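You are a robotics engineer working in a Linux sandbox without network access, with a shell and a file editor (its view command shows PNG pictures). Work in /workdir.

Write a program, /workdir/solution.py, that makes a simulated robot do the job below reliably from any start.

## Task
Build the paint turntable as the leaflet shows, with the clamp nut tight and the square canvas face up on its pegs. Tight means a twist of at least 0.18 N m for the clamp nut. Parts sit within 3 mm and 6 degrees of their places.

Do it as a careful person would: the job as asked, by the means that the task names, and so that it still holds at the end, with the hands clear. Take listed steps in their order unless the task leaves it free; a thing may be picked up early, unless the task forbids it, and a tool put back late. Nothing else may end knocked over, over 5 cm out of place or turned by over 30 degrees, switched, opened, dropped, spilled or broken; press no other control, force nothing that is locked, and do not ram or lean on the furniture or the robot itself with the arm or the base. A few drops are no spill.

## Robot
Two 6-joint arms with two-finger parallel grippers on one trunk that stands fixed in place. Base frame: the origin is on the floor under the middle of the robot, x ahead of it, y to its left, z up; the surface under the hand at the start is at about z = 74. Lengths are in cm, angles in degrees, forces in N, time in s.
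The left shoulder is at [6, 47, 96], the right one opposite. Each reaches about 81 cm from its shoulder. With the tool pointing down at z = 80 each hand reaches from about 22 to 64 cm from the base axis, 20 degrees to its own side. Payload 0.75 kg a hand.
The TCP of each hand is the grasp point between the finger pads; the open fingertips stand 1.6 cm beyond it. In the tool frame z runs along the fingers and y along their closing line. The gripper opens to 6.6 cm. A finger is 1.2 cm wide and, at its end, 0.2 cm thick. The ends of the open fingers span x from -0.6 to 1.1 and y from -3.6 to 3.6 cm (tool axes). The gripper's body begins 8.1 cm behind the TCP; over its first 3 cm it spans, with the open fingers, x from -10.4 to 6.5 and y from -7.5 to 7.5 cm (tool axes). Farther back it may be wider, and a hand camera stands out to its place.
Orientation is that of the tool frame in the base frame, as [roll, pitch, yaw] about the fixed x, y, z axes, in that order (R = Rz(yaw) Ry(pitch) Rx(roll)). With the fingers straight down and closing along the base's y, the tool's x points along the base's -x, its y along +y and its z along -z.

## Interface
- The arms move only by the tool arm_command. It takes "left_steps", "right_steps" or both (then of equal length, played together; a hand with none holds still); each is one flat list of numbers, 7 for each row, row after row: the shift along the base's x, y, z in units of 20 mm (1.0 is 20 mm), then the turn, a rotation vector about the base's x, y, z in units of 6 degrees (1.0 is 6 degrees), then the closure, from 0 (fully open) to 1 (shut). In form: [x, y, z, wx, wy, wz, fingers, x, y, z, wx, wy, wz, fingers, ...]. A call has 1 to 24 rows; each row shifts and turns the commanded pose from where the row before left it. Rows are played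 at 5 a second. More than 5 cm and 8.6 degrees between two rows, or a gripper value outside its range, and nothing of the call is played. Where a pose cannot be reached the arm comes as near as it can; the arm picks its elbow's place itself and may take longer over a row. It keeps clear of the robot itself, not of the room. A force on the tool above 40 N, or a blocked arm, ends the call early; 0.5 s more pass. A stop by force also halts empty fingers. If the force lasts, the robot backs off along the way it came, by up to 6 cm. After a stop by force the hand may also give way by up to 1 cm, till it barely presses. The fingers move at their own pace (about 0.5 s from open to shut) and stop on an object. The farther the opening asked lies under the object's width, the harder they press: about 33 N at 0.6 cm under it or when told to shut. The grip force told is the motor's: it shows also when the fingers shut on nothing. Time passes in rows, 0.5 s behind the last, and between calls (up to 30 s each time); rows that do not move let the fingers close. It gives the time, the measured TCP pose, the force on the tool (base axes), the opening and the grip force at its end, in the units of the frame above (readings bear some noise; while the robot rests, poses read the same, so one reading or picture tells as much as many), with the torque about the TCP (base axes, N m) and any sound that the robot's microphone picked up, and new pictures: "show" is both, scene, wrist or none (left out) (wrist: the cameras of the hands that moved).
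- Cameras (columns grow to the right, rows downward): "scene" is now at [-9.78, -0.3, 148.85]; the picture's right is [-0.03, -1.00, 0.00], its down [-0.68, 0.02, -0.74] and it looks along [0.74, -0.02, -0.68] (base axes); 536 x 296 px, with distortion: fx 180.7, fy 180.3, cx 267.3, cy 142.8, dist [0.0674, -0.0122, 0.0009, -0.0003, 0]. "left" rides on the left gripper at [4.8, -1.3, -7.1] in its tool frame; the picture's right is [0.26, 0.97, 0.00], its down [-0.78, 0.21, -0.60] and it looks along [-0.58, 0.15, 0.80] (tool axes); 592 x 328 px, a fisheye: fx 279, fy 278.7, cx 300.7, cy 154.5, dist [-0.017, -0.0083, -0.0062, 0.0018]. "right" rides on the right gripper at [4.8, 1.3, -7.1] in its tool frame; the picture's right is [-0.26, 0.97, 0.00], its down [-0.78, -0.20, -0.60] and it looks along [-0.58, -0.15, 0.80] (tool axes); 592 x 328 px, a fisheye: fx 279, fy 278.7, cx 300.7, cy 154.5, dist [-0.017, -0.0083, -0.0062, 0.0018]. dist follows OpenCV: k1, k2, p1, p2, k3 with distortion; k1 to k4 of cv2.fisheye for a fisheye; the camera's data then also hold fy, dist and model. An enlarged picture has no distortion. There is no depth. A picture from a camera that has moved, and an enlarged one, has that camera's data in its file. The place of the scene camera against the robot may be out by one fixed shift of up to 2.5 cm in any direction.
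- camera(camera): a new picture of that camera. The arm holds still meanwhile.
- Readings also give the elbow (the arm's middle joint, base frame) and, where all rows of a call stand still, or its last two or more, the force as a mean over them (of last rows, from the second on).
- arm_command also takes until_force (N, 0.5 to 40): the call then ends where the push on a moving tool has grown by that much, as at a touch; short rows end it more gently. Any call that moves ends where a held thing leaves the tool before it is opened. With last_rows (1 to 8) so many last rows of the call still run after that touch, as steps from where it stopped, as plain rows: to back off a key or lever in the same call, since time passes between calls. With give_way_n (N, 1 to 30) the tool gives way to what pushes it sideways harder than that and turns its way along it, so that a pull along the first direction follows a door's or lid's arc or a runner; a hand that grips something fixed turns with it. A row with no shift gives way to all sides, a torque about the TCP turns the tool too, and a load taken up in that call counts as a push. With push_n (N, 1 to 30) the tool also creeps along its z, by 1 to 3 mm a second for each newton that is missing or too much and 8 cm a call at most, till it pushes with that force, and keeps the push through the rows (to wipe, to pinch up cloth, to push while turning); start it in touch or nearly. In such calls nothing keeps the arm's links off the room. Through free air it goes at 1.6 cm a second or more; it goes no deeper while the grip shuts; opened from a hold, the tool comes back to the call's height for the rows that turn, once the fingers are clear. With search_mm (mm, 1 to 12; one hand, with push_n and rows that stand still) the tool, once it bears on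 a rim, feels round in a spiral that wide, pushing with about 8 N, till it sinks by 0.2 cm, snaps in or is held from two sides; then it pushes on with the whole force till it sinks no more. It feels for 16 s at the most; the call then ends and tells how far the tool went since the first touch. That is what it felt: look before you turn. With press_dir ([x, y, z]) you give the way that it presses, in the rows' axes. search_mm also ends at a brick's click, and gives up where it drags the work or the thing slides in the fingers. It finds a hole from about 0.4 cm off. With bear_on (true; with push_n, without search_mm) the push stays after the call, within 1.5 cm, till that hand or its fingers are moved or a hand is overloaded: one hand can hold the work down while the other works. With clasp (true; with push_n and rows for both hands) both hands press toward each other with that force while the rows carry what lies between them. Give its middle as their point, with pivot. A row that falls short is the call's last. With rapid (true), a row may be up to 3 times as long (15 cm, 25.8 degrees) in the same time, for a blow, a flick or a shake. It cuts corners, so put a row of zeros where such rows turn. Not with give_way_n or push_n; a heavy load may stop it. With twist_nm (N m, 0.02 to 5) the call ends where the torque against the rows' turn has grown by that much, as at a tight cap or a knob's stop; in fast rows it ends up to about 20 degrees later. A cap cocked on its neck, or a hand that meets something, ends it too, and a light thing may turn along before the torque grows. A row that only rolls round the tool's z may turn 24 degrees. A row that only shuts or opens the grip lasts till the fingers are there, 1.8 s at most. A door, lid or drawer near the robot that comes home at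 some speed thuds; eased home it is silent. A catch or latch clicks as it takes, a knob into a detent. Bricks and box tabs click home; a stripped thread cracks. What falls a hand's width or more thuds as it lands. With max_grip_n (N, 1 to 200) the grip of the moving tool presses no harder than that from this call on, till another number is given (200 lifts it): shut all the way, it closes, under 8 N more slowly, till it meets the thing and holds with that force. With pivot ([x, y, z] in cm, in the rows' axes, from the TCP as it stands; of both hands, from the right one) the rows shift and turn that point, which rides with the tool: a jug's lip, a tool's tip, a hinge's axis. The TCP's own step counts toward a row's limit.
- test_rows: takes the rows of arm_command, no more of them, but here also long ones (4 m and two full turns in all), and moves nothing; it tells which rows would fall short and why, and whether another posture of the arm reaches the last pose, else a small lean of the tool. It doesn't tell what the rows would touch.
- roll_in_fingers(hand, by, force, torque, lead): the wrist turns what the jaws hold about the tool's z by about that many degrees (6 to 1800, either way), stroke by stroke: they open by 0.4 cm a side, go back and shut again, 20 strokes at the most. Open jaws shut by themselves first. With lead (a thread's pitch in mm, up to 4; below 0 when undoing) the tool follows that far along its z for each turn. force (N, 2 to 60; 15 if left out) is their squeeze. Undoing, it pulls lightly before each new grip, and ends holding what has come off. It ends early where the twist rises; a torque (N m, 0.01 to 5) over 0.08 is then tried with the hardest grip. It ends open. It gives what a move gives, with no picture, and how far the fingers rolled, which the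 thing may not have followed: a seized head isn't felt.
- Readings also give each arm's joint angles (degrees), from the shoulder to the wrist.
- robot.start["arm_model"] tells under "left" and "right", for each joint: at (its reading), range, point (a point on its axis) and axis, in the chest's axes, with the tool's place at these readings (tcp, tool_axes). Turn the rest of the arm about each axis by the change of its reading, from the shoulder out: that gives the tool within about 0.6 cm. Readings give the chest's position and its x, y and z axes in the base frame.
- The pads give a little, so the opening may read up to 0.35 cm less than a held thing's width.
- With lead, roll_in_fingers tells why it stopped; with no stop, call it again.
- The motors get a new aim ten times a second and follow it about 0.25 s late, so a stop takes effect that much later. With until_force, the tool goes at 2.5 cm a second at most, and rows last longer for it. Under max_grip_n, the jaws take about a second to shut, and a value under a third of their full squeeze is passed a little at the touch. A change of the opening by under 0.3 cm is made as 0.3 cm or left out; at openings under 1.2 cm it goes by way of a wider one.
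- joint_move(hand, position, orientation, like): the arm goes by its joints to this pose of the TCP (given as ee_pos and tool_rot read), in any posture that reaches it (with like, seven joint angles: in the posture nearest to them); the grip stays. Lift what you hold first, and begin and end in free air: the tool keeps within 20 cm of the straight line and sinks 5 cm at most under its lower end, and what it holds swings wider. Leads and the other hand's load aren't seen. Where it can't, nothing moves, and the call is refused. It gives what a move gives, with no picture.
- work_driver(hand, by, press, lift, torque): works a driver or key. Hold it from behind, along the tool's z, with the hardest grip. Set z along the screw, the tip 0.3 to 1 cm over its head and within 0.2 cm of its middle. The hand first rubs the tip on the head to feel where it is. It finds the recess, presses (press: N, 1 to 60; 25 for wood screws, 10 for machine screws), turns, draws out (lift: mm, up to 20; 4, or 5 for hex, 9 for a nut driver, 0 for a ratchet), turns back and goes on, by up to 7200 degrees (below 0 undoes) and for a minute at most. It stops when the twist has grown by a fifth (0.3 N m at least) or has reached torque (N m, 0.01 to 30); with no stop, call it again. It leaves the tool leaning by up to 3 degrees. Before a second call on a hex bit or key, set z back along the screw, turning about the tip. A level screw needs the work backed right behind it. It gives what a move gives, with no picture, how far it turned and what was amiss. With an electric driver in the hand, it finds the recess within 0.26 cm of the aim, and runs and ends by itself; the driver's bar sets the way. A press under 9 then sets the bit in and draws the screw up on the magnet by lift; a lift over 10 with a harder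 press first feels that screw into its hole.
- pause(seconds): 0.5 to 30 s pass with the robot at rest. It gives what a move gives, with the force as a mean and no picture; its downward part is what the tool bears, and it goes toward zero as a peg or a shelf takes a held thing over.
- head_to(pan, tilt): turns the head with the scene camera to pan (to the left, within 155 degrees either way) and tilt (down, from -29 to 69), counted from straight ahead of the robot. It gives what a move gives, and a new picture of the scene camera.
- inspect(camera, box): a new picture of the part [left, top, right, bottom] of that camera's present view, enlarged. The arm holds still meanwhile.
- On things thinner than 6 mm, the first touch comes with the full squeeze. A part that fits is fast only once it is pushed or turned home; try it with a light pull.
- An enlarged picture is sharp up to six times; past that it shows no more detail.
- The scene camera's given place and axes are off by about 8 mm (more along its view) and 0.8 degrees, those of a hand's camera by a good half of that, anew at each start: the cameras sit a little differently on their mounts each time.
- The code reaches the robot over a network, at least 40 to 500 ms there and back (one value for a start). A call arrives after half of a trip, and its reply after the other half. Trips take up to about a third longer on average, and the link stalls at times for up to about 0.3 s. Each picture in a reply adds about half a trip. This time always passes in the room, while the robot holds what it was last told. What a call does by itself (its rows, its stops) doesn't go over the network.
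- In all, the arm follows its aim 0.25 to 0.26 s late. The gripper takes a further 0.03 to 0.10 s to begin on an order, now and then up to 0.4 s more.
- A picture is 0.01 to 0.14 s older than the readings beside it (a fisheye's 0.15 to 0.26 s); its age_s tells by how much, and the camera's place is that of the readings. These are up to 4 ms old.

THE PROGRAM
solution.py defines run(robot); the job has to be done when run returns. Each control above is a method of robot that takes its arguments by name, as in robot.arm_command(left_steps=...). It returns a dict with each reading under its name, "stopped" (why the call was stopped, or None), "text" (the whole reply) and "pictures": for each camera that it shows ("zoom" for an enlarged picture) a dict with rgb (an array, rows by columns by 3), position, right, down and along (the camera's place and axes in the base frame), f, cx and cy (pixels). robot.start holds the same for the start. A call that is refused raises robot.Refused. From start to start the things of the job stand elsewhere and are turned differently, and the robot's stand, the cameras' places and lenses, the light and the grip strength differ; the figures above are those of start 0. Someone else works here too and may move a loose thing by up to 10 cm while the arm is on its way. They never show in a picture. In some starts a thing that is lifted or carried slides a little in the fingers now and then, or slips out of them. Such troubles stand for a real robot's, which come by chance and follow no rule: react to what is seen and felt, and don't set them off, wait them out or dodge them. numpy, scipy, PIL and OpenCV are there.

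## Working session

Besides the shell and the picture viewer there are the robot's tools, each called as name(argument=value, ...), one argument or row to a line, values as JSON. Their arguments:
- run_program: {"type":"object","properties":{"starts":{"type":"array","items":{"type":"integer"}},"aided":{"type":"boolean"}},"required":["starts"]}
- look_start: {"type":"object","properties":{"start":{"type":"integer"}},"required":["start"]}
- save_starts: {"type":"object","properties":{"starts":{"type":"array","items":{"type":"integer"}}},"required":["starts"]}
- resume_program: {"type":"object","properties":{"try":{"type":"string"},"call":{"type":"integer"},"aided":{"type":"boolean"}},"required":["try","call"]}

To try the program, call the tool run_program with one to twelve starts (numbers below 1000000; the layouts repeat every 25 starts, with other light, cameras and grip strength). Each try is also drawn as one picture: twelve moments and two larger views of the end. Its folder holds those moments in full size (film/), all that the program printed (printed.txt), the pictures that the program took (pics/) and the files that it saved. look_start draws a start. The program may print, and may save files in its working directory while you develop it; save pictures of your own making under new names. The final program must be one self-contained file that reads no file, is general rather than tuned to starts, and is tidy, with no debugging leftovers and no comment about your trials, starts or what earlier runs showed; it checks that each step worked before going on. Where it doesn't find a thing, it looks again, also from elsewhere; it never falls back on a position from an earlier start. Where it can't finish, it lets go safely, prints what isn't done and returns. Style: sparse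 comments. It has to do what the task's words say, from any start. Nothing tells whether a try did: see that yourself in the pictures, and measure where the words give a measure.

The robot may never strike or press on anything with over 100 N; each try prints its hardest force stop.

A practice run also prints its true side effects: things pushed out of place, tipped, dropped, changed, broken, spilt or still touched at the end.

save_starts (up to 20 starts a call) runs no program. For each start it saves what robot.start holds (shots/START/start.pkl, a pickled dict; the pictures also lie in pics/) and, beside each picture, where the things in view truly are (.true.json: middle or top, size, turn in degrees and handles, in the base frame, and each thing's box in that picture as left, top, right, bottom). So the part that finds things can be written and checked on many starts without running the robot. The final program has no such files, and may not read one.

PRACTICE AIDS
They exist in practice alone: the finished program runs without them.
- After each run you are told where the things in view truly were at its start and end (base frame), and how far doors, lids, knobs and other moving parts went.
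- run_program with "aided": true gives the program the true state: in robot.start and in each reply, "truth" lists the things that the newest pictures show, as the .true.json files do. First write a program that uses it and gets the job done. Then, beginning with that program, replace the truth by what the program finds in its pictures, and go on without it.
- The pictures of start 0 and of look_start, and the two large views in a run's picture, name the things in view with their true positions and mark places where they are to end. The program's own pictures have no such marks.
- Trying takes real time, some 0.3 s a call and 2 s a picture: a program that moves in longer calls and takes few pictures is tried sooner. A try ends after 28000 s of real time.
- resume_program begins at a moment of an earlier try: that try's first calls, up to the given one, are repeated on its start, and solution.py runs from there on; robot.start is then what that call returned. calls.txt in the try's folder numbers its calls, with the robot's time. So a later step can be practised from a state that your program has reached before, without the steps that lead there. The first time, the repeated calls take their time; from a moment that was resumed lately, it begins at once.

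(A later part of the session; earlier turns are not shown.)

```bash
cd /workdir && cat src/d_wfind.py
```

```text
# ---------------------------------------------------------------- finding loose parts

class Ground:
    """The table, the board on it and the base's plate."""

    def __init__(self, board):
        self.board = self.base = board

    def height(self, points):
        on_board = (np.abs(apply(inv(self.board), points)[..., :2]) < BOARD_MODEL.bounds.hi[:2]).all(-1)
        on_plate = (np.abs(apply(inv(self.base), points)[..., :2]) < PLATE_MODEL.bounds.hi[:2]).all(-1)
        return np.where(on_plate, BOARD + PLATE, np.where(on_board, BOARD, TABLE))

    def dropped(self, kind, T):
        points = apply(T, kind.cloud)
        return shifted(T, EZ * (self.height(points) - points[:, 2]).max())

    def slopes(self, place):
        """The tilts that a step in the ground may give a thing lying near it."""
        ways = circle(0 * EZ, 1.0, 0.2)[:, :3]
        downhill = -(self.height(place + 2.4 * ways) - BOARD) @ ways
        if np.linalg.norm(downhill) < 0.1:
            return [np.eye(3)]
        return [turn(np.cross(EZ, unit(downhill)) * a * DEG) for a in (0, 18, 36)]

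    def landed(self, T, ray):
        """A level part moved along a line of sight to the nearest ground that can carry its middle."""
        ways = [ray / ray[2] * (z - T[2, 3]) for z in (TABLE, BOARD, BOARD + PLATE)]
        ways = [way for way in ways if abs(way[2]) < 1.5
                and np.isclose(self.height(T[:3, 3] + way + lattice(0.5, 0.5, 0.5, 0)), T[2, 3] + way[2]).any()]
        way = min(ways or [0 * ray], key=np.linalg.norm)
        return shifted(T, way * (1 - 0.08 / max(abs(way[2]), 0.08)))


def bluest_square(view):
    """Roughly where the base stands: its plate is bluer than the wood round it."""
    x, y = np.meshgrid(np.arange(15, 95, 0.5), np.arange(-50, 45, 0.5), indexing="ij")
    top = view.sample(view.rgb, view.pixels(np.stack([x, y, np.full_like(x, BOARD + PLATE)], -1))).astype(np.float32) + 8
    blue = np.log(top[..., 2] / top[..., 0]).clip(-0.3, 0.2)
    best = (2 * cv2.blur(blue, (58, 58)) - 1.5 * cv2.blur(blue, (72, 72))).argmax()
    return pose([x.flat[best], y.flat[best], BOARD])


class Plan:
    """A picture laid flat on the level of the loose parts."""

    def __init__(self, view, centre, halves, ground, screen, step=0.12):
        self.view, self.ground, self.screen, self.step, self.level = view, ground, screen, step, BOARD + 1.3
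        self.origin = np.r_[np.asarray(centre)[:2] - halves, self.level]
        x, y = np.meshgrid(*[np.arange(0, 2 * h, step) for h in halves], indexing="ij")
        points = self.origin + np.stack([x, y, 0 * x], -1)
        uv = view.pixels(points)
        self.known = view.usable(uv) & ((points - view.T[:3, 3]) @ view.T[:3, 2] > 1)
        self.known &= (np.abs(apply(inv(ground.board), points)[..., :2] - [20, 0]) < [42, 58.5]).all(-1)
        self.known[self.known] = ~screen.hides(points[self.known], view.T[:3, 3])
        logs = np.log(cv2.GaussianBlur(view.rgb.astype(np.float32), (0, 0), 0.7) + 6)
        wood = (np.abs(logs[..., 0] - logs[..., 2] - 0.42) < 0.25) & (view.blind == 0)
        bright = np.median(logs[..., 1][wood]) if wood.mean() > 0.03 else np.median(logs[..., 1]) + 0.5
        r, g, b = np.moveaxis(view.sample(logs, uv), -1, 0)
        self.colour = r - g, b - g, g - bright, ramp(np.exp(g), 240, 258)

    def cells(self, points):
        eye = self.view.T[:3, 3]
        return ((eye + (points - eye) * (self.level - eye[2]) / (points[:, 2:] - eye[2])) - self.origin)[:, :2] / self.step

    def at(self, cell, z):
        eye = self.view.T[:3, 3]
        return eye + (self.origin + np.r_[cell, 0] * self.step - eye) * (z - eye[2]) / (self.level - eye[2])

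    def match(self, share, kind, T, scope):
        """Shifts a part's silhouette to where its colour fills it and is missing round it."""
        outlines = [self.cells(apply(T, piece.corners)) for piece in kind.solid.pieces]
        lo = np.floor(np.vstack(outlines).min(0)).astype(int) - 5
        size = np.ceil(np.vstack(outlines).max(0)).astype(int) + 5 - lo
        inside = np.zeros(size, np.uint8)
        for outline in outlines:
            cv2.fillConvexPoly(inside, cv2.convexHull(np.rint((outline - lo)[:, ::-1] * 8).astype(np.int32)), 1, shift=3)
        rim = cv2.dilate(inside, cv2.getStructuringElement(cv2.MORPH_ELLIPSE, (9, 9))) - inside
        n = int(scope / self.step)
        patch = cv2.warpAffine(share, np.float32([[1, 0, n - lo[1]], [0, 1, n - lo[0]]]), tuple(int(k) for k in size[::-1] + 2 * n),
                               flags=cv2.INTER_NEAREST, borderValue=0.3)
        score = cv2.matchTemplate(patch, (inside / inside.sum() - rim / rim.sum()).astype(np.float32), cv2.TM_CCORR)
        middle = apply(T, kind.middle)
        cell = self.cells(middle[None])[0] + np.unravel_index(score.argmax(), score.shape) - n
        return score.max(), shifted(T, self.at(cell, middle[2]) - middle)

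    def stand(self, kind, cell, R):
        """The pose of a part that rests on the ground and has its middle in line with a cell."""
        T = pose(self.at(cell, self.level) - R @ kind.middle, R)
        for _ in range(2):
            T = pose(self.at(cell, apply(self.ground.dropped(kind, T), kind.middle)[2]) - R @ kind.middle, R)
        return T

    def share(self, kind):
        return np.where(self.known, COLOURS[kind.colour](*self.colour), 0.3).astype(np.float32)

    def track(self, thing, scope):
        """Finds a part near its known pose by its outline, whatever lies behind it."""
        kind, slack = thing.kind, int(self.view.f[0] / 150) + 1
        starts = search(self.view, kind.solid, [thing.T], lattice(0.1, scope, scope, 0), slack, 2, self.screen)
        if kind.long:
            shifts = lattice(0.15, 4, scope, 0) @ thing.T[:3, :3].T
            starts += search(self.view, kind.solid, [thing.T @ spin(a * DEG) for a in (-3, 0, 3)], shifts, slack, 4, self.screen)
        fit = max((self.fit(kind, T) for T in starts + [thing.T]), key=lambda f: f.score)
        return Thing(kind, fit.T, fit.score * self.filling(kind, fit.T) * min(2 * fit.seen, 1))

    def filling(self, kind, T):
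        """How much of a part at T shows its colour."""
        cells = self.cells(apply(T, kind.middle + 0.75 * (kind.cloud - kind.middle)))
        return self.view.sample(self.share(kind), cells[None, :, ::-1]).mean()

    def find(self, kind, most=8):
        share = self.share(kind)
        width = (3.5 if kind.long else 0.55 * kind.radius) / self.step
        blob = cv2.GaussianBlur(share * self.known, (0, 0), width) - 0.7 * cv2.GaussianBlur(share * self.known, (0, 0), 2.5 * width)
        peaks = np.argwhere((blob == cv2.dilate(blob, np.ones((15, 15)))) & (blob > (0.03 if kind.long else 0.12)))
        found = []
        for cell in sorted(peaks, key=lambda cell: -blob[tuple(cell)])[:most]:
            slopes = [np.eye(3)] if kind.long else self.ground.slopes(self.at(cell, self.level))
            tried = [self.match(share, kind, self.stand(kind, cell, S @ R), 4 if kind.long else 1.2)
                     for R in kind.rests for S in slopes]
            best = sorted(tried, key=lambda item: -item[0])[:2 if kind.long else 6]
            if kind.long and len(self.ground.slopes(best[0][1][:3, 3])) > 1:
                best += [(best[0][0], best[0][1] @ pose(R=turn(EX * roll * DEG))) for roll in (-25, 25)]
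            starts = [T for score, T in best + tried[:1] if score > max(0.22, best[0][0] - 0.25)]
            if starts and kind is HUB:
                starts += self.outlined(kind, cell, slopes)
            fits = [self.refine(share, kind, T) for T in starts]
            found += sorted(fits, key=lambda thing: -thing.score)[:1]
        return [thing for thing in found if thing.score > 0.18]

    def outlined(self, kind, cell, slopes):
        """The resting poses near a cell that lay most of a part's outline on edges."""
        rests = np.array([turn(EZ * a * DEG) @ R for R in kind.rests for a in (0, 10)])
        return [T for some in np.array_split(rests, 6)
                for T in search(self.view, kind.solid, [self.stand(kind, cell, S @ R) for R in some for S in slopes],
                                lattice(0.15, 1.8, 1.8, 0), int(0.17 * self.scale(self.at(cell, self.level))) + 1, 2, self.screen)]

    def scale(self, point):
        return self.view.f[0] / np.linalg.norm(point - self.view.T[:3, 3])

    def fit(self, kind, T):
        reach = int(np.clip(0.35 * self.scale(T[:3, 3]), 3, 12))
        fit = Fit([self.view], kind.solid, T, [0.5, 0.5, 0.2, 0.1, 0.1, 0.2], (reach, 3), screen=self.screen)
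        if fit.T[2, 2] > 0.995 and not (kind.long and np.linalg.norm(T[:3, 3] - self.view.T[:3, 3]) < 30):
            fit.T = self.ground.landed(fit.T, fit.T[:3, 3] - self.view.T[:3, 3])
        return fit

    def refine(self, share, kind, T):
        fit = self.fit(kind, self.stand(kind, self.cells(apply(T, kind.middle)[None])[0], T[:3, :3]))
        odd = min(angle_between(fit.T[:3, 2], R[:, 2]) for R in kind.rests) > 12 * DEG
        likely = 1.0 if fit.T[2, 2] > 0.98 else 0.8 if odd and not kind.long else 0.9
        filling = self.match(share, kind, fit.T, 0)[0]
        if kind is HUB:  # it mirrors the wood, so its outline counts for more than its colour
            filling = ramp(fit.score, 0.2, 0.75) * np.sqrt(max(filling, 0))
        return Thing(kind, fit.T, likely * fit.score * filling)


def mistaken(thing, others, view):
    """Whether a weak finding is only another part of a like colour, seen along the same line."""
    alike = ("dark", "metal") if thing.kind.colour in ("dark", "metal") else (thing.kind.colour,)
    return thing.score < 0.6 and any(Group([(a.kind.solid, a.T)]).hides(b.middle[None], view.T[:3, 3])[0]
                                     for other in others if other.kind.colour in alike for a, b in ((thing, other), (other, thing)))


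def sort_out(found, wanted, view):
    """The best of the findings that neither overlap nor exceed the kit's count."""
    kept = []
    for thing in sorted(found, key=lambda thing: -thing.score):
        free = all(a.kind.solid.distance(apply(inv(a.T), b.middle[None]))[0] > 0.8
                   for other in kept for a, b in ((thing, other), (other, thing)))
        if free and not mistaken(thing, kept, view) and sum(other.kind is thing.kind for other in kept) < wanted(thing.kind):
            kept.append(thing)
    return kept
```

```bash
cd /workdir && cat src/g_bench.py; cat head.py runner.py
```

```text
# ---------------------------------------------------------------- the workplace

def clearance(points, bodies):
    """For each set of points (x, y, z, room needed), how much more room than needed the bodies leave it."""
    flat_points = points.reshape(-1, 4)
    least = np.full(len(flat_points), 4.0)
    columns = np.ascontiguousarray(flat_points.T)
    for solid, T in bodies:
        corners = apply(T, solid.bounds.corners)
        near = np.ones(len(least), bool)
        for k in range(3):
            near &= (columns[k] + columns[3] > corners[:, k].min() - 3) & (columns[k] - columns[3] < corners[:, k].max() + 3)
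        if near.any():
            least[near] = np.minimum(least[near], solid.distance(apply(inv(T), flat_points[near, :3])) - flat_points[near, 3])
    return least.reshape(points.shape[:-1]).min(-1)


class Bench:
    """Knows where everything stands, and moves the hands clear of it."""

    def __init__(self, robot):
        self.robot = robot
        self.hands = self.left, self.right = Hand(robot, "left"), Hand(robot, "right")
        self.ground, self.anchor, self.leaflet, self.head, self.wide = None, None, None, np.eye(4), None
        self.things, self.ghosts, self.on_base, self.on_rotor, self.blunders = [], [], [], [], []
        self.rotor, self.leg, self.most_strain = pose(EZ * HUB_SEAT), None, 1.0

    @property
    def base(self):
        return self.ground.base

    def furniture(self):
        room = [(PLATFORM_MODEL, pose()), (TABLE_MODEL, pose())]
        if self.ground:
            board = self.ground.board
            room += [(BOARD_MODEL, board), (SIDE_WALL_MODEL, board), (LEAFLET_MODEL, self.leaflet)]
            room += [(HOLDER_MODEL, board @ pose([-12.5, 23.5 + 5.5 * k, 0])) for k in range(4)]
        return room

    def fixed_parts(self):
        return BASE.members + [(thing.kind.solid, thing.T) for thing in self.on_base]

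    def turning_parts(self):
        return [(thing.kind.solid, thing.T) for thing in self.on_rotor] + [(SQUARE_MODEL, pose())] * (len(self.on_rotor) == 1)

    def rotor_bodies(self, by=0.0):
        return [(solid, self.base @ self.rotor @ spin(by) @ T) for solid, T in self.turning_parts()]

    def fixed_bodies(self):
        return [(solid, self.base @ T) for solid, T in self.fixed_parts()]

    def standing(self):
        return self.furniture() + self.fixed_bodies()

    def lying(self, without=None):
        return [(thing.kind.solid, thing.T) for thing in self.things if thing is not without]

    def bodies(self, without=None):
        """All that a hand may run into."""
        return self.standing() + self.lying(without) + self.rotor_bodies() if self.ground else self.furniture()

    def other(self, hand):
        return self.right if hand is self.left else self.left

    def room(self, hand, joints, shape, *groups):
        """For each group of bodies, the spare room round a hand and its forearm in each posture."""
        points = hand.sweep(joints, shape)
        return [clearance(points, bodies) for bodies in groups]

    def raised(self, hand, T, z):
        """Joint angles for T lifted to height z and drawn in as far as the reach demands."""
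        T = shifted(T, EZ * max(z - T[2, 3], 0))
        wrist = apply(T, -HAND * EZ) - hand.shoulder
        spare = np.sqrt(max(58.8 ** 2 - wrist[2] ** 2, 100)) - np.hypot(*wrist[:2])
        return hand.joints(shifted(T, flat(heading(wrist)) * min(spare, 0)))

    def line(self, hand, a, b):
        way = offset(forward(hand.shoulder, b), forward(hand.shoulder, a))
        n = int(max(np.linalg.norm(way[:3]) / 3.2, np.linalg.norm(way[3:]) / (7 * DEG), np.abs(b - a).max() / (7 * DEG))) + 1
        return list(np.linspace(a, b, n + 1)[1:])

    def travel(self, hand, T, without=None):
        """Moves a hand to T by the lowest way that is clear."""
        goal, shape, other = hand.joints(T), hand.shape(hand.gap), self.other(hand)
        if hand.strain(goal) > self.most_strain:
            raise Trouble(f"the {hand.name} hand cannot get there")
        if hand.held:
            cloud = apply(hand.held.T, hand.held.kind.cloud)
            shape = np.vstack([shape, np.c_[cloud, np.zeros(len(cloud))]])
        bodies = self.bodies(without) + [(HAND_MODEL, other.T)] + other.load()
        start, best = hand.T, None
        for rise in (None, 0, 3, 6, 10, 15, 21):
            stops = [] if rise is None else [self.raised(hand, S, max(start[2, 3], T[2, 3]) + rise) for S in (start, T)]
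            stops = [hand.read] + stops + [goal]
            path = [q for a, b in zip(stops, stops[1:]) if np.abs(b - a).max() > 1e-6 for q in self.line(hand, a, b) + [b]]
            checked = [hand.read] + [q for a, b in zip([hand.read] + path, path) for q in ((a + b) / 2, b)]
            spare, = self.room(hand, checked, shape, bodies)
            places = np.array([forward(hand.shoulder, q)[:3, 3] for q in checked])
            needed = np.min([spare[k] + 0.2 * np.linalg.norm(places - places[k], axis=1) for k in (0, -1)], axis=0)
            lack = (np.minimum(needed, 1.6) - spare).max()
            if (np.array(checked) < JOINT_LOW).any() or (np.array(checked) > JOINT_HIGH).any():
                continue
            if best is None or lack < best[0] - 0.1:
                best = lack, path, spare.min() - min(spare[0], spare[-1], 0.3)
            if lack < 0.25:
                break
        if best is None or best[2] < -0.25:
            raise Trouble(f"no clear way for the {hand.name} hand")
        if best[1]:
            hand.follow(best[1][:-1])

    def park(self, *hands):
        for hand in hands or self.hands:
            T = pose([27, hand.side * 46, 112], tool_axes(-hand.side * 8 * DEG, 0))
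            if np.linalg.norm(offset(hand.T, T)[:3]) > 5:
                self.travel(hand, T)

    def overview(self, points=None):
        """A picture from the head, enlarged round given points if any."""
        if points is None:
            view = View(self.robot.camera(camera="scene")["pictures"]["scene"])
        else:
            uv = self.wide.pixels(apply(inv(self.head), points))
            box = np.r_[uv.min(0).clip(0), np.minimum(uv.max(0), [self.wide.width, self.wide.height])]
            view = View(self.robot.inspect(camera="scene", box=[int(v) for v in box])["pictures"]["zoom"])
        view.T = self.head @ view.T
        return view

    def find_station(self):
        """Finds base, board, rack and leaflet from the head."""
        for hand in self.hands:
            hand.follow(self.line(hand, hand.read, self.raised(hand, hand.T, 108)))
        self.park()
        for pan, tilt in ((0, 46), (-12, 52), (12, 40)):
            self.wide = View(self.robot.head_to(pan=pan, tilt=tilt)["pictures"]["scene"])
            guess = bluest_square(self.wide)
            view = self.overview(apply(guess, Block((-20, -47, 0), (20, 47, 6)).corners))
            starts = search(view, STATION, [guess @ spin(a * DEG) for a in range(-8, 9, 2)], lattice(0.4, 3, 3, 2.1), 2, 4)
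            fit = max((Fit([view], STATION, T, [2, 2, 2, 0.03, 0.03, 0.03], (6, 3, 3)) for T in starts), key=lambda f: f.score)
            if fit.score > 0.55:
                break
        else:
            raise Trouble("the base was not found")
        self.ground = Ground(level(fit.T, BOARD))
        self.head = self.base @ inv(fit.T) @ self.head
        view = self.overview()
        starts = search(view, LEAFLET_MODEL, [self.base @ pose([26, 0, TABLE - BOARD]) @ spin(a * DEG) for a in range(-24, 25, 3)],
                        lattice(1, 8, 22, 0), 1, 3)
        self.leaflet = max((Fit([view], LEAFLET_MODEL, T, [2, 2, 0.01, 0.001, 0.001, 0.1], (4, 3)) for T in starts),
                           key=lambda f: f.score).T
        self.things = [Thing(WALL, self.base @ T) for T in RACKED_WALLS] + [Thing(CANVAS, self.base @ RACKED_CANVAS)]

    def find_mount(self, hand):
        """Shows the fingers to their camera before a bright background."""
        for place, yaw in (((-4, 30), 0), ((0, 22), 35), ((-8, 36), -20)):
            T = pose([*apply(self.base, [place[0], place[1] * hand.side, 0])[:2], 100], tool_axes(-hand.side * yaw * DEG, 0))
            self.travel(hand, forward(hand.shoulder, self.raised(hand, T, 100) + hand.zero))
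            hand.mount = np.eye(4)
            if hand.find_mount() > 0.55:
                return
        raise Trouble(f"the {hand.name} hand's camera does not find the fingers")

    def sight_station(self, hand):
        """The station's pose in the tool's frame, looked for within all that the arm may be off."""
        view = hand.look()
        eye = pose(view.T[:3, 3])
        poses = [eye @ pose(R=turn(w)) @ inv(eye) @ self.base for w in lattice(3.5 * DEG, *[7.1 * DEG] * 3)[::2]]
        for halves in ((2, 2, 1), (6, 6, 3)):
            starts = search(view, COARSE_STATION, poses, lattice(1.0, *halves), 6, 5)
            fit = max((Fit([view], COARSE_STATION, T, [2, 2, 2, 0.1, 0.1, 0.1], (14, 6)) for T in starts), key=lambda f: f.score)
            fit = Fit([view], STATION, fit.T, [2, 2, 2, 0.1, 0.1, 0.1], (5, 3))
            if fit.score > 0.55 and fit.count > 500:
                return inv(hand.T) @ fit.T
        return None

    def calibrate(self):
        """Finds what each joint's reading lacks, and the station's true place, from several views of it."""
        sightings = []
        for hand in self.hands:
            self.find_mount(hand)
            for back, aside, height, swivel, lean in ((20, 0, 100, 0, 5), (12, 10, 98, -45, 0), (12, -8, 98, 40, 20),
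                                                      (32, 6, 100, -10, 25), (22, -16, 101, 35, 0)):
                way, reach = heading(self.base[:3, 3] - hand.shoulder), np.hypot(*(self.base[:3, 3] - hand.shoulder)[:2])
                place = self.base[:3, 3] - flat(way) * min(back, reach - 33) - flat(way + np.pi / 2) * aside * hand.side
                T = pose([*place[:2], height], tool_axes(way - hand.side * swivel * DEG, lean * DEG))
                self.travel(hand, forward(hand.shoulder, self.raised(hand, T, height) + hand.zero))
                seen = self.sight_station(hand)
                if seen is not None:
                    sightings.append((hand, hand.read, seen))
                    self.adjust(sightings)
            if sum(sighting[0] is hand for sighting in sightings) < 3:
                raise Trouble(f"the {hand.name} hand's camera does not find the base")
            self.park(hand)

    def adjust(self, sightings):
        def misses(x):
            board = pose([x[0], x[1], BOARD], turn(EZ * x[2]))
            zeros = dict(zip(self.hands, x[3:].reshape(2, 6)))
            errors = [offset(forward(hand.shoulder, q + zeros[hand]) @ seen, board) / np.repeat([0.15, 0.25 * DEG], 3)
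                      for hand, q, seen in sightings]
            return np.r_[np.concatenate(errors), x[3:] / (np.tile([1.5, 1.5, 1.5, 3, 3, 5], 2) * DEG), (x[:3] - start[:3]) / [3, 3, 0.03]]

        start = np.r_[self.base[:2, 3], heading(self.base[:3, 0]), self.left.zero, self.right.zero]
        x = least_squares(misses, start, loss="soft_l1", f_scale=2, x_scale="jac").x
        self.left.zero, self.right.zero = x[3:].reshape(2, 6)
        move = pose([x[0], x[1], BOARD], turn(EZ * x[2])) @ inv(self.base)
        self.ground, self.leaflet, self.head = Ground(move @ self.base), move @ self.leaflet, move @ self.head
        for thing in self.things:
            thing.T = move @ thing.T


import sys,time; sys.path.insert(0,'/workdir')
from dev import *
TRUE={'thrust bearing':'bearing','hub':'hub','yellow arm':'arm','blue arm':'arm','washer':'washer','clamp nut':'nut','peg':'peg','canvas':'square canvas','wall':'wall'}
def near_truth(b,kind,T,r): return [t for t in truth_of(b,TRUE[kind.name]) if np.linalg.norm(t[0]-apply(T,kind.middle))<r]
def note(b,tag,h,seat):
    T=h.T@h.held.T; G=seat.kind.nearest(b.place_of(seat),T)
    print(' *',b.robot.n,tag,seat.kind.name,show(offset(T,G)),'%.2f'%h.held.score,'gap',h.gap,apply(T,seat.kind.middle),near_truth(b,seat.kind,T,2.5))
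    keep(b.last_view,f'{b.robot.n}_{tag}',(seat.kind.solid,T),(Group(b.turning_parts()),b.base@b.rotor) if seat.turning else (Group(b.fixed_parts()),b.base))
    if seat.kind not in LOOSE: keep(b.last_wide,f'{b.robot.n}_{tag}w',(seat.kind.solid,T),(Group(b.fixed_parts()),b.base))
Builder.note=note
def _sp(s,a,r):
    keep(s.last_view,f'{s.robot.n}_sight',(a[1].kind.solid,r[0].T))
    return f'{s.robot.n} {a[1].kind.name} h %.2f score %.2f'%(r[1],r[0].score)+str(near_truth(s,a[1].kind,r[0].T,4))
def _sb(s,a,r):
    tag=f'{s.robot.n}_built{int(r.T[0,3])}{int(r.T[1,3])}'
    keep(s.last_view,tag,(r.kind.solid,r.T))
    if len(a[0])>1: keep(s.last_wide,tag+'w',(r.kind.solid,r.T))
    return f'{s.robot.n} {r.kind.name} {show(offset(r.T,s.place_of(a[1])))} score %.2f'%r.score+str(r.middle)+str(near_truth(s,r.kind,r.T,4))
def _pk(s,a,r):
    h=a[0]
    if r: keep(s.last_view,f'{s.robot.n}_held',(h.held.kind.solid,h.T@h.held.T))
    return f'{s.robot.n} {r}'+(f' gap {h.gap} score %.2f crooked {h.crooked()} '%h.held.score+str(show(offset(h.held.T,inv(a[2])))) if r else '')
def _spot(s,a,r):
    if not r or a[1].kind.long: keep(a[0],f'{s.robot.n}_spot',(a[1].kind.solid,a[1].T))
    return f'{s.robot.n} '+a[1].kind.name+' '+str(r)+' %.2f'%a[1].score+str(a[1].middle)+' tilt %.0f'%(angle_between(a[1].T[:3,2],EZ)/DEG)+str(near_truth(s,a[1].kind,a[1].T,3))
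class Tee:
    def __init__(s): s.f=open('log.txt','w',1); s.out=sys.stdout; s.short=[]
    def write(s,t): s.f.write(t)
    def flush(s): s.f.flush()
def watchers():
    watch(Fitter,'sight_part',_sp); watch(Finisher,'sight_built',_sb); watch(Handler,'pick',_pk); watch(Handler,'spot',_spot)
    watch(Handler,'check_base',lambda s,a,r:'%.2f'%r+str(show(offset(s.base,s.anchor))))
    watch(Handler,'check_rotor',lambda s,a,r:'%.2f'%r+str(show(offset(s.rotor,pose()))))
    watch(Handler,'press',lambda s,a,r:'%.2f'%r)
    watch(Handler,'survey',lambda s,a,r:' '.join('%s%s%.2f'%(t.kind.name[:4],t.middle.round(1),t.score) for t in s.things if t.kind in LOOSE))
def logged(robot,body):
    import traceback,resource
    tee=sys.stdout=Tee(); t0=time.time(); spy=Spy(robot); watchers()
    try: body(spy)
    except Exception: traceback.print_exc(file=sys.stdout)
    sys.stdout=tee.out; tee.f.close()
    lines=[l[:110] for l in open('log.txt').read().split('\n') if l.startswith(('Setback','Traceback','Not done','The turn','RESULT'))]
    print('\n'.join(lines[:7]+lines[7:][-1:]))
    print('calls',spy.n,'clock',spy.clock,'real %.0f cpu %.0f mem %d'%(time.time()-t0,time.process_time(),resource.getrusage(0).ru_maxrss/1000))
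_run=run
def full(robot):
    f=Job.persist; count=[0]
    def persist(s,*a):
        r=f(s,*a); save(s,f's{count[0]}'); count[0]+=1; return r
    Job.persist=persist
    logged(robot,_run)
import sys; sys.path.insert(0,'/workdir')
from head import *
def run(robot): full(robot)
```

```bash
cd /workdir && cat src/c_models.py; cat src/j_nut.py
```

```text
# ---------------------------------------------------------------- the kit's parts and the gripper

PLATE, POST, BOSS, HUB_SEAT, SPINDLE, SLOT = 1.2, 4.0, 1.8, 2.8, 4.6, 12.8


def post_model():
    cheeks = [Hull([np.r_[(u, SLOT + side * v)[::way], z] for u in (9.8, 12.2)
                    for v, z in ((0.59, PLATE), (0.59, POST), (0.385, POST), (0.18, POST - 0.2), (0.18, PLATE))], True)
              for side in (-1, 1) for way in (-1, 1)]
    return Solid([Block((12.21, 12.21, PLATE), (13.39, 13.39, POST))] + cheeks, step=0.25)


def finger_corners(gap, side):
    blade = [(-0.306, 0, 1.7), (0.7, 0, 1.7), (-0.289, 0.181, 1.7), (0.683, 0.181, 1.7),
             (-2.342, 0.567, -4), (1.3, 0.567, -4), (1.825, 2.694, -4), (-1.5, 2.694, -4)]
    root = [(x, u, z) for x, z in ((1.5, -3.5), (2.1, -4.0), (2.2, -8), (-3.3, -8), (-2.3, -3.8)) for u in (0.5, 2.9)]
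    return [(np.array(piece) + [0, gap / 2 - 0.01, 0]) * [1, side, 1] for piece in (blade, root)]


class Fingers(Solid):
    """Both fingers in the tool's frame; only the blades' clean edges count as outline."""

    def __init__(self, gap):
        super().__init__([Hull(finger_corners(gap, side)[0]) for side in (-1, 1)], step=0.07)

    def edges(self, eye):
        found = super().edges(eye)
        return found[(found[:, 2] > -1.8) | ((found[:, 0] < 0) & (found[:, 2] > -3.9))]


PLATE_MODEL = Solid([Block((-14.47, -14.47, 0.3), (14.47, 14.47, PLATE - 0.03))], step=0.25)
SPINDLE_MODEL = Solid([Round(PLATE, 1.66, 2.2), Round(1.66, BOSS, 2.2, 2.06), Round(BOSS, 4.4, 0.6), Round(4.4, SPINDLE, 0.6, 0.46)], step=0.12)
POST_MODEL = post_model()
BASE = Group([(PLATE_MODEL, pose()), (SPINDLE_MODEL, pose())] + [(POST_MODEL, spin(k * np.pi / 2)) for k in range(4)])


FINE_STEP = 0.09
ARM_HALF, ARM_HEIGHT, PEG_HOLE, PIN, SHOULDER = 8.8, 1.2, 6.4, 1.05, 3.28
FLANGE, SQUARE, STUD = 2.5, 3.65, 5.3
WALL_HALF, WALL_HEIGHT, CANVAS_HALF, CANVAS_HEIGHT = 11.95, 11.0, 7.6, 1.66


def square(half, z):
    return loop([(half, half, z), (half, -half, z), (-half, -half, z), (-half, half, z)], FINE_STEP)


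def ring_model(height, radius, bevel, bore, chamfer):
    rims = [circle(EZ * z, r, 0.05) for z, r in ((chamfer, bore), (height - chamfer, bore), (height, bore + chamfer))]
    body = Round(0, height - bevel, radius, radius, bore, chamfer)
    return Solid([body, Round(height - bevel, height, radius, radius - bevel, bore + chamfer)], rims, 0.07)


def arm_model(z0, z1):
    ends = [Block((side * 1.24, -1.2, 0), (side * ARM_HALF, 1.2, ARM_HEIGHT - 0.02)) for side in (-1, 1)]
    holes = [circle([x, 0, z], 0.416, FINE_STEP) for x in (-PEG_HOLE, PEG_HOLE) for z in (0, ARM_HEIGHT - 0.02)]
    return Solid(ends + [Block((-1.24, -1.2, z0), (1.24, 1.2, z1))], holes + [square(0.63, z0), square(0.63, z1)], 0.2)


BEARING_MODEL = ring_model(1.0, 1.6, 0.07, 0.635, 0.105)
WASHER_MODEL = ring_model(0.49, 1.4, 0.05, 0.43, 0.06)
NUT_MODEL = Solid([Round(0, 1.3, 1.572, 1.572, 0.43, 0.01)], [circle(EZ * z, 0.43, 0.04) for z in (0, 1.3)], 0.07)
HUB_MODEL = Solid([Round(0, 1.95, 1.5), Round(1.95, FLANGE, 2.4), Round(SQUARE, 5.13, 0.375), Round(5.13, STUD, 0.375, 0.26)],
                  step=FINE_STEP)
SQUARE_MODEL = Solid([Hull([(x * half, y * half, z) for half, z in ((0.6, FLANGE), (0.6, 3.53), (0.49, SQUARE))
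                            for x in (-1, 1) for y in (-1, 1)], True)], step=0.05)
PEG_MODEL = Solid([Round(0, PIN, 0.38), Round(PIN, SHOULDER, 1.15), Round(SHOULDER, 3.76, 0.4), Round(3.76, 4.3, 0.4, 0.15)],
                  step=FINE_STEP)
YELLOW_MODEL, BLUE_MODEL = arm_model(0, 0.575), arm_model(0.605, ARM_HEIGHT - 0.02)
WALL_MODEL = Solid([Block((-WALL_HALF, -0.15, 0), (WALL_HALF, 0.15, WALL_HEIGHT))], step=0.3)
CANVAS_MODEL = Solid([Block((-CANVAS_HALF, -CANVAS_HALF, 0), (CANVAS_HALF, CANVAS_HALF, CANVAS_HEIGHT))],
                     [square(5.2, 0)[::3]], 0.3)
BOARD_MODEL = Solid([Block((-17, -44, TABLE - BOARD), (17, 44, 0))], step=0.6)
LEAFLET_MODEL = Solid([Hull([(x, y, z) for x, z in ((0, 0), (14.4, 26.3), (14.4, 0)) for y in (-21.5, 21.5)])], step=0.7)
PLATFORM_MODEL = Solid([Block((-25, -61, 70), (17.8, 61, 83.4))])
TABLE_MODEL = Solid([Block((18, -150, 0), (150, 150, TABLE))])
SIDE_WALL_MODEL = Solid([Block((-150, -150, -50), (150, -59, 150))])
HOLDER_MODEL = Solid([Round(0, 1.2, 1.25)])
RACKED_WALLS = [pose([0, -17.9 - 4.5 * k, 0]) for k in range(4)]
RACKED_CANVAS = pose([0, -38.43, CANVAS_HALF], turn(-EX * np.pi / 2))
STATION = Group([(BASE, pose()), (BOARD_MODEL, pose()), (CANVAS_MODEL, RACKED_CANVAS)] + [(WALL_MODEL, T) for T in RACKED_WALLS])
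COARSE_STATION = Group([(Solid(PLATE_MODEL.pieces, step=0.6), pose()), (BOARD_MODEL, pose()), (Solid(SPINDLE_MODEL.pieces, step=0.4), pose())]
                       + [(Solid([Block((9.8, 12.2, PLATE), (13.4, 13.4, POST)), Block((12.2, 9.8, PLATE), (13.4, 12.2, POST))], step=0.6),
                           spin(k * np.pi / 2)) for k in range(4)]
                       + [(Solid(WALL_MODEL.pieces, step=1.5), T) for T in RACKED_WALLS])


def ramp(value, zero, one):
    return np.clip((value - zero) / (one - zero), 0, 1)


# Colours go by log ratios (red to green, blue to green, brightness to that of the wood) and by the glare that washes them out.
COLOURS = {
    "yellow": lambda r, b, light, glare: ramp(b - 0.28 * glare, -0.42, -0.6) * ramp(r + 0.1 * glare, -0.03, 0.05) * ramp(r, 0.55, 0.4),
    "blue": lambda r, b, light, glare: ramp(r - 0.05 * glare, -0.1, -0.22) * ramp(b + 0.25 * glare, 0.14, 0.26),
    "red": lambda r, b, light, glare: ramp(r, 0.3, 0.48) * ramp(b, -0.36, -0.2) * ramp(b, 0.3, 0.15),
    "dark": lambda r, b, light, glare: (ramp(r - b + 0.25 * (light + 0.6).clip(-1, 0), 0.34, 0.18) * ramp(r, -0.16, -0.07)
                                        * ramp(light, -0.15, -0.45)),
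    "metal": lambda r, b, light, glare: (ramp(r - b + 0.15 * glare, 0.27, 0.13) * ramp(r, -0.15, -0.07)
                                         * (0.5 + 0.5 * ramp(light, -0.7, -0.3))),
}


FINGERTIP = np.array([0.2, 0, 1.7])
PAD = np.array([(x, 0, z) for z in np.linspace(0.3, 1.7, 15) for x in np.linspace(0.36 * z - 0.91, 0.88 - 0.105 * z, 9)])


def grasp(lean, low, high, floor, along=0.0):
    """A tool pose in a part's frame: the pads bear between the heights low and high, the tips stay above floor."""
    R = tool_axes(0, lean * DEG)
    pad = PAD @ R.T
    z = max(floor - pad[:, 2].min(), (low + high) / 2 - pad[:, 2].mean())
    bearing = pad[np.abs(z + pad[:, 2] - (low + high) / 2) < (high - low) / 2]
    return pose([along - bearing[:, 0].mean(), 0, z], R)


class Kind:
    """A sort of part. Its origin is the middle of its underside as built in.

    It looks the same after 1/`fold` of a turn (0: after any), lies still at the tilts `rests`,
    is held across `width` by any of `grasps`, and from close by shows at least the share `clarity` of its outline.
    """

    def __init__(self, name, solid, width, grasps, colour=None, fold=0, rests=(0,), count=1, clarity=0.25):
        self.name, self.solid, self.width, self.grasps = name, solid, width, grasps
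        self.colour, self.fold, self.count, self.clarity = colour, fold, count, clarity
        self.middle = (solid.bounds.lo + solid.bounds.hi) / 2
        self.radius = solid.bounds.hi[0]
        self.long = self.radius > 5
        self.lever = (3, 3, 3) if colour else (0.7 * self.radius, 0.7 * self.radius, self.radius)
        self.cloud = solid.cloud(0.8)
        self.feet = np.outer([-1, 1], EX) * self.radius * (width < 1)
        self.turns = [spin(a) for a in np.linspace(0, 2 * np.pi, fold or 24, endpoint=False)]
        headings = np.arange(0, 180, 5) if self.long else np.arange(0, 360, 20)
        self.rests = [turn(EZ * a * DEG) @ turn(EX * tilt * DEG) for tilt in rests for a in (headings if tilt or self.long else [0])]

    def nearest(self, goal, T):
        """Of the poses that look like goal, the one closest to T."""
        if not self.fold:
            return pose(goal[:3, 3], swing(T[:3, 2], goal[:3, 2]) @ T[:3, :3])
        return min((goal @ S for S in self.turns), key=lambda G: np.linalg.norm(offset(G, T)[3:]))


LEANS = range(-30, 51, 8)
ARM_GRASPS = [grasp(lean, 0, ARM_HEIGHT, 0.18, along) for lean in LEANS for along in (-4.5, -2.9, 2.9, 4.5)]
EDGE_GRASPS = [pose(CANVAS_HEIGHT / 2 * EZ, turn(EX * side * np.pi / 2)) @ grasp(lean, 5.6, 7.2, 0, along)
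               for lean in range(-40, 41, 10) for along in (-2, 0, 2) for side in (-1, 1)]
BEARING = Kind("thrust bearing", BEARING_MODEL, 3.2, [grasp(lean, 0, 1.0, 0.18) for lean in LEANS], "yellow")
HUB = Kind("hub", HUB_MODEL, 4.8, [grasp(lean, 1.95, FLANGE, 0.5) for lean in range(-62, 71, 8)], "metal",
           rests=(0, 65.3, 127), clarity=0.35)
YELLOW = Kind("yellow arm", YELLOW_MODEL, 2.4, ARM_GRASPS, "yellow", 2, clarity=0.52)
BLUE = Kind("blue arm", BLUE_MODEL, 2.4, ARM_GRASPS, "blue", 2, clarity=0.52)
WASHER = Kind("washer", WASHER_MODEL, 2.8, [grasp(lean, 0, 0.5, 0.06) for lean in LEANS], "dark", clarity=0.42)
NUT = Kind("clamp nut", NUT_MODEL, 3.2, [grasp(lean, 0, 1.3, 0.25) for lean in LEANS], "red")
PEG = Kind("peg", PEG_MODEL, 2.32, [grasp(lean, 1.4, SHOULDER, 1.4) for lean in range(-46, 100, 8)], "dark",
           rests=(0, 90), count=4, clarity=0.38)
CANVAS = Kind("canvas", CANVAS_MODEL, CANVAS_HEIGHT, EDGE_GRASPS, fold=4)
WALL = Kind("wall", WALL_MODEL, 0.3, [grasp(lean, 9.4, 10.8, 0, along) for lean in range(-32, 41, 8) for along in (-3, 0)],
            fold=2, count=4)
LOOSE, ARMS, THREADED = (BEARING, HUB, YELLOW, BLUE, WASHER, NUT, PEG), (YELLOW, BLUE), (WASHER, NUT)
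SLANTING_GRASPS = {kind: [grasp(lean, 0, height, 0.05) for lean in range(54, 90, 3)]
                   for kind, height in ((BEARING, 1.0), (WASHER, 0.5), (NUT, 1.3))}
SLANTING_GRASPS[HUB] = [grasp(side * lean, 1.95, FLANGE, -9) for lean in range(78, 179, 10) for side in (1, -1)]
SLANTING_GRASPS[PEG] = [grasp(lean, 1.4, SHOULDER, -9) for lean in range(108, 309, 10)]
END_GRASPS = [[face @ grasp(lean, 0, 1.0, 0.25) for lean in (-80, -72, -64, 66, 74, 82, 90)]
              for face in (pose(EZ * PIN, turn(EX * np.pi)), pose(EZ * SHOULDER))]


def span(kind, G):
    """The width between the fingers in a grasp; a peg is thinner at its ends."""
    return 0.78 if any(G is other for grasps in END_GRASPS for other in grasps) else kind.width


class Thing:
    """A part at a pose. A `stray` one hangs at its seat without being home."""

    def __init__(self, kind, T, score=1.0, stray=False):
        self.kind, self.T, self.score, self.stray = kind, T, score, stray

    @property
    def middle(self):
        return apply(self.T, self.kind.middle)


class Seat:
    """Where a part belongs, on the turntable or on the base.

    So far above the seat the part catches on a rim unless it is in line (`rims`), is known to be in (`safe`), is best
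    let go (`rest`) and may first touch (`entry`). It also finds its way in from anywhere in the box `mouth`.
    """

    def __init__(self, kind, T, rims, safe, rest=0.0, entry=None, turning=True, mouth=(0, 0, 0)):
        self.kind, self.T, self.turning, self.mouth = kind, T, turning, mouth
        self.rims, self.safe, self.rest, self.entry = rims, safe, rest, entry or rims[0]


BEARING_SEAT = Seat(BEARING, pose(EZ * BOSS), [2.8], 2.68, 2.3, turning=False)
HUB_PLACE = Seat(HUB, pose(EZ * HUB_SEAT), [1.8], 1.0, turning=False)
YELLOW_SEATS = [Seat(YELLOW, pose(EZ * FLANGE) @ spin(k * np.pi / 2), [1.15], 0.88, entry=2.8) for k in range(2)]
BLUE_SEAT = Seat(BLUE, pose(EZ * FLANGE) @ spin(np.pi / 2), [1.2, 0.58], 0.3, entry=2.2)
WASHER_SEAT = Seat(WASHER, pose(EZ * (FLANGE + ARM_HEIGHT)), [1.6], 1.25, 1.05, mouth=(0.1, 0.1, 1.6))
NUT_SEAT = Seat(NUT, pose(EZ * (FLANGE + ARM_HEIGHT + 0.5)), [1.1], 1.0, 0.6)
PEG_SEATS = [Seat(PEG, spin(k * np.pi / 2) @ pose([PEG_HOLE, 0, FLANGE + ARM_HEIGHT - PIN]), [PIN], 0.88, 0.62) for k in range(4)]
# ---------------------------------------------------------------- the clamp nut

QUARTER = np.pi / 2
PITCH, TIGHT = 0.125, 0.29
PUSHER, CRANK_LEVEL, CRANK_RADIUS, CRANK_RISE = np.array([0.2, 0, 0.3]), 5.9, 7.2, 3.3
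SWEPT_MODEL = Solid([Round(HUB_SEAT + FLANGE, HUB_SEAT + FLANGE + ARM_HEIGHT, ARM_HALF + 0.2)])
Push = collections.namedtuple("Push", "home lean swivel roll end")


class Fitter(Builder):

    def sight_part(self, hand, seat, highest):
        """A part as it hangs at its seat, and how high."""
        kind, place = seat.kind, self.place_of(seat)
        part = lattice(2.5, 2.5, 2.5, 0) + kind.middle if kind.long else kind.solid.bounds.corners * 1.2
        wide, near = hand.look(), hand.look(np.vstack([apply(shifted(place, EZ * z), part) for z in (-0.5, highest)]))
        self.check_base(hand, [wide])
        if self.on_rotor:
            self.check_rotor(hand, [wide, near], 20 * DEG)
        place, views = self.place_of(seat), [wide, near] if kind.long else [near]
        screen = Group(self.rotor_bodies() + [(HAND_MODEL, self.other(hand).T)])
        shifts = np.array([EZ * z for z in np.arange(-0.1, highest, 0.05)])
        starts = [place] + search(near, kind.solid, [place], shifts, int(near.f[0] / 150) + 1, 3, screen)
        sigma = play(place, place, [0.03, 0.03, 1.0, 0.05, 0.05, 0.03])
        fit = max((Fit(views, kind.solid, T, sigma, (int(near.f[0] / 100) + 4, 4), place, screen) for T in starts), key=lambda f: f.score)
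        self.last_view = near  #dev
        return Thing(kind, fit.T, fit.score, True), fit.T[2, 3] - place[2, 3]

    def crank_pose(self, push, angle, rise=0.0, out=0.0):
        """The pusher at an angle round the spindle; it leans the more the farther that is from its shoulder."""
        lean = push.lean + 0.6 * push.lean * (1 - np.cos(angle - push.home))
        R = tool_axes(push.home + np.pi + push.swivel, lean) @ about_z(push.roll)
        return pose(apply(self.anchor, (CRANK_LEVEL + rise) * EZ) + (CRANK_RADIUS + out) * flat(angle) - R @ PUSHER, R)

    def crankings(self, holder, hand, nut):
        """Ways for one hand to hold the nut while the other pushes the arms round: cost, grip and push."""
        still, grips, pushes = self.standing() + self.lying(), [], []
        for G, S in itertools.product(NUT.grasps[-4:], NUT.turns):
            joints = [holder.joints(shifted(nut @ S @ G, way)) for way in (0 * EZ, 4 * EZ)]
            strain = max(holder.strain(q) for q in joints)
            if strain < 1 and self.room(holder, joints, holder.shape(4.4), still + [(SWEPT_MODEL, self.base)])[0].min() > 0.05:
                grips.append((2 * strain, nut @ S @ G))
        home, shape = heading(hand.shoulder - self.base[:3, 3]), hand.shape(0.0)
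        for lean, swivel, roll, end in itertools.product(range(20, 51, 5), (-25, -10, 0, 10, 25), (0, -90, 90, -130, 130), (25, 45, 60, 75)):
            push = Push(home, lean * DEG, swivel * DEG, roll * DEG, home + end * DEG)
            joints = [hand.joints(self.crank_pose(push, push.end - a * DEG, rise)) for a in range(0, 121, 30) for rise in (0, CRANK_RISE)]
            strain = max(hand.strain(q) for q in joints)
            if strain < 1:
                pushes.append((2 * strain + max(70 + swivel - end, 0) / 50, push, joints))
        for cost, push, joints in sorted(pushes, key=first)[:150]:
            points = hand.sweep(joints, shape)
            if clearance(points, still).min() > 0.5:
                for more, grip in sorted(grips, key=first)[:24]:
                    spare = clearance(points, holder.bodies(grip, 4.4)).min()
                    if spare > 0.5:
                        yield cost + more + 3 * ramp(spare, 3.5, 0.5), grip, push

    def start_stroke(self, hand, push):
        """The way down behind the next arm, the angle at which it ends, and by how much the stroke turns that arm."""
        bare, arm = hand.shape(0.0) * [1, 1, 1, 0], heading((self.base @ self.rotor)[:3, 0])
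        q = hand.joints(self.crank_pose(push, push.end))
        lag = next((a for a in np.arange(40, 4, -2) * DEG if self.room(hand, [q], bare, self.rotor_bodies(push.end + a - arm))[0][0] < 0), 0.2)
        by = (push.end + lag - arm - 20 * DEG) % QUARTER + 20 * DEG
        angle = push.end + lag - by - 38 * DEG
        way = [self.crank_pose(push, angle, rise) for rise in (CRANK_RISE, CRANK_RISE, 0)]
        if np.linalg.norm(apply(hand.T, PUSHER) - self.base[:3, 3]) > 18:
            self.travel(hand, way[0])
        return way, angle, by

    def way_back(self, push, angle):
        return [self.crank_pose(push, angle - a * DEG, rise) for a, rise in ((0, 0), (8, 0), (12, CRANK_RISE), (50, CRANK_RISE))]

    def quick_stroke(self, hand, push):
        way, angle, by = self.start_stroke(hand, push)
        arc = [self.crank_pose(push, a) for a in np.linspace(angle, push.end, int((push.end - angle) / (16 * DEG)) + 2)[1:]]
        hand.go(*way, *arc, *self.way_back(push, push.end), step=2.6)
        self.rotor = self.rotor @ spin(by)

    def gentle_stroke(self, hand, push):
        """A stroke that ends when the nut is tight. Returns the greatest twist that the holding hand felt."""
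        holder, (way, angle, by) = self.other(hand), self.start_stroke(hand, push)
        trim, twist, most = np.zeros(2), 0.0, 0.0
        while angle < push.end and most < TIGHT:
            angle = min(angle + (9 if twist > 0.1 else 22) * DEG, push.end)
            hand.go(*way, self.crank_pose(push, angle, *trim), step=2.0, free=False)
            way, at = [], apply(hand.T, PUSHER) - self.anchor[:3, 3]
            trim = np.clip(trim + 0.7 * np.array([CRANK_LEVEL - at[2], CRANK_RADIUS - np.hypot(*at[:2])]), -0.8, 0.8)
            twist = hand.reply[holder.name + "_wrist_torque"][2]
            if twist > 0.2:
                twist = np.mean([self.robot.pause(seconds=0.5)[holder.name + "_wrist_torque"][2] for _ in range(3)])
            most = max(most, twist)
            print('   push %.0f lag %.0f z %.2f r %.2f twist %.2f' % ((push.end - angle) / DEG, wrap(angle - heading(at)) / DEG, at[2], np.hypot(*at[:2]), twist))  #dev
        short = wrap(push.end - heading(at))
        hand.go(*self.way_back(push, push.end - short - 6 * DEG), step=2.6)
        self.rotor = self.rotor @ spin(by - short)
        self.check_rotor(holder, [holder.look()], 45 * DEG)
        return most

    def tighten(self):
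        """Holds the nut still and cranks the arms round under it."""
        for holder in self.right, self.left:
            hand = self.other(holder)
            options = list(self.crankings(holder, hand, self.place_of(NUT_SEAT)))
            if options:
                break
        else:
            raise Trouble("the hands cannot share the room at the nut")
        _, grip, push = min(options, key=first)
        print(holder.name, np.degrees(push) - [0, 0, 0, 0, push.home / DEG])  #dev
        reach = pose(grip[:3, 3] - self.place_of(NUT_SEAT)[:3, 3], grip[:3, :3])
        self.park(hand)
        holder.closure, hand.closure = 1 - 4.5 / OPENING, 1.0
        self.travel(holder, shifted(grip, EZ + 5 * retreat(grip)))
        self.sight_rotor(holder, QUARTER)
        heights, twist = [], 0.0
        while twist < TIGHT:
            nut, height = self.sight_part(holder, NUT_SEAT, 1.2)
            heights.append(height)
            if nut.score < 0.2 or len(heights) > 4 and heights[-5] - height < 0.1:
                break
            grip = shifted(reach, self.place_of(NUT_SEAT)[:3, 3] + EZ * (height - 0.08))
            holder.settle(grip, 0.1, free=False)
            holder.fingers(0)
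            quick = int(np.clip((height - 0.14) / (PITCH / 4), 0, 7))
            for _ in range(quick):
                self.quick_stroke(hand, push)
            for _ in range(3 * (not quick)):
                if twist < TIGHT:
                    twist = max(twist, self.gentle_stroke(hand, push))
            print('crank', heights[-1], quick, twist, self.robot.n)  #dev
            holder.fingers(4.5)
        holder.go(shifted(holder.T, 4.5 * retreat(grip)), step=1.5)
        self.park(hand)
        self.sight_rotor(holder, QUARTER)
        if twist < TIGHT - 0.04 or self.sight_part(holder, NUT_SEAT, 1.2)[1] > 0.2:
            raise Trouble("the clamp nut does not get tight")
```

```bash
cd /workdir && ls runs | tail -12; for r in 080_start101 080_start48; do echo == $r; ls runs/$r | head -20; grep -v '^$' runs/$r/calls.txt | sed -n '318,345p' | cut -c1-200; done
```

```text
079_start103
079_start20
079_start21
079_start22
079_start23
079_start24
080_start101
080_start104
080_start113
080_start45
080_start48
081_start0
== 080_start101
calls.txt
film
film.png
pics
printed.txt
solution.py
318 534.8 s camera
319 535.1 s inspect
320 537.4 s arm_command
321 539.1 s arm_command
322 540.6 s arm_command
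323 542.0 s arm_command
324 543.5 s arm_command
325 545.1 s arm_command
326 546.6 s arm_command
327 548.0 s arm_command
328 549.5 s arm_command
329 551.0 s arm_command
330 552.5 s arm_command
331 552.6 s camera
332 552.9 s inspect
333 555.0 s arm_command
334 556.7 s arm_command
335 558.2 s arm_command
336 559.6 s arm_command
337 561.7 s arm_command
338 561.9 s camera
339 562.1 s inspect
340 564.2 s pause
341 565.7 s arm_command
342 567.6 s arm_command
343 568.7 s pause
344 574.2 s arm_command
345 579.7 s arm_command
== 080_start48
calls.txt
film
film.png
pics
printed.txt
solution.py
318 515.4 s camera
319 515.7 s inspect
320 518.0 s arm_command
321 519.5 s arm_command
322 519.7 s camera
323 520.0 s inspect
324 522.2 s arm_command
325 523.7 s arm_command
326 525.2 s arm_command
327 526.8 s arm_command
328 528.5 s arm_command
329 530.0 s arm_command
330 531.5 s arm_command
331 533.0 s arm_command
332 534.5 s arm_command
333 536.0 s arm_command
334 537.5 s arm_command
335 539.0 s arm_command
336 540.6 s arm_command
337 542.1 s arm_command
338 543.6 s arm_command
339 543.7 s camera
340 544.0 s inspect
341 545.3 s pause
342 546.8 s arm_command
343 548.7 s arm_command
344 549.9 s pause
345 555.0 s arm_command
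```

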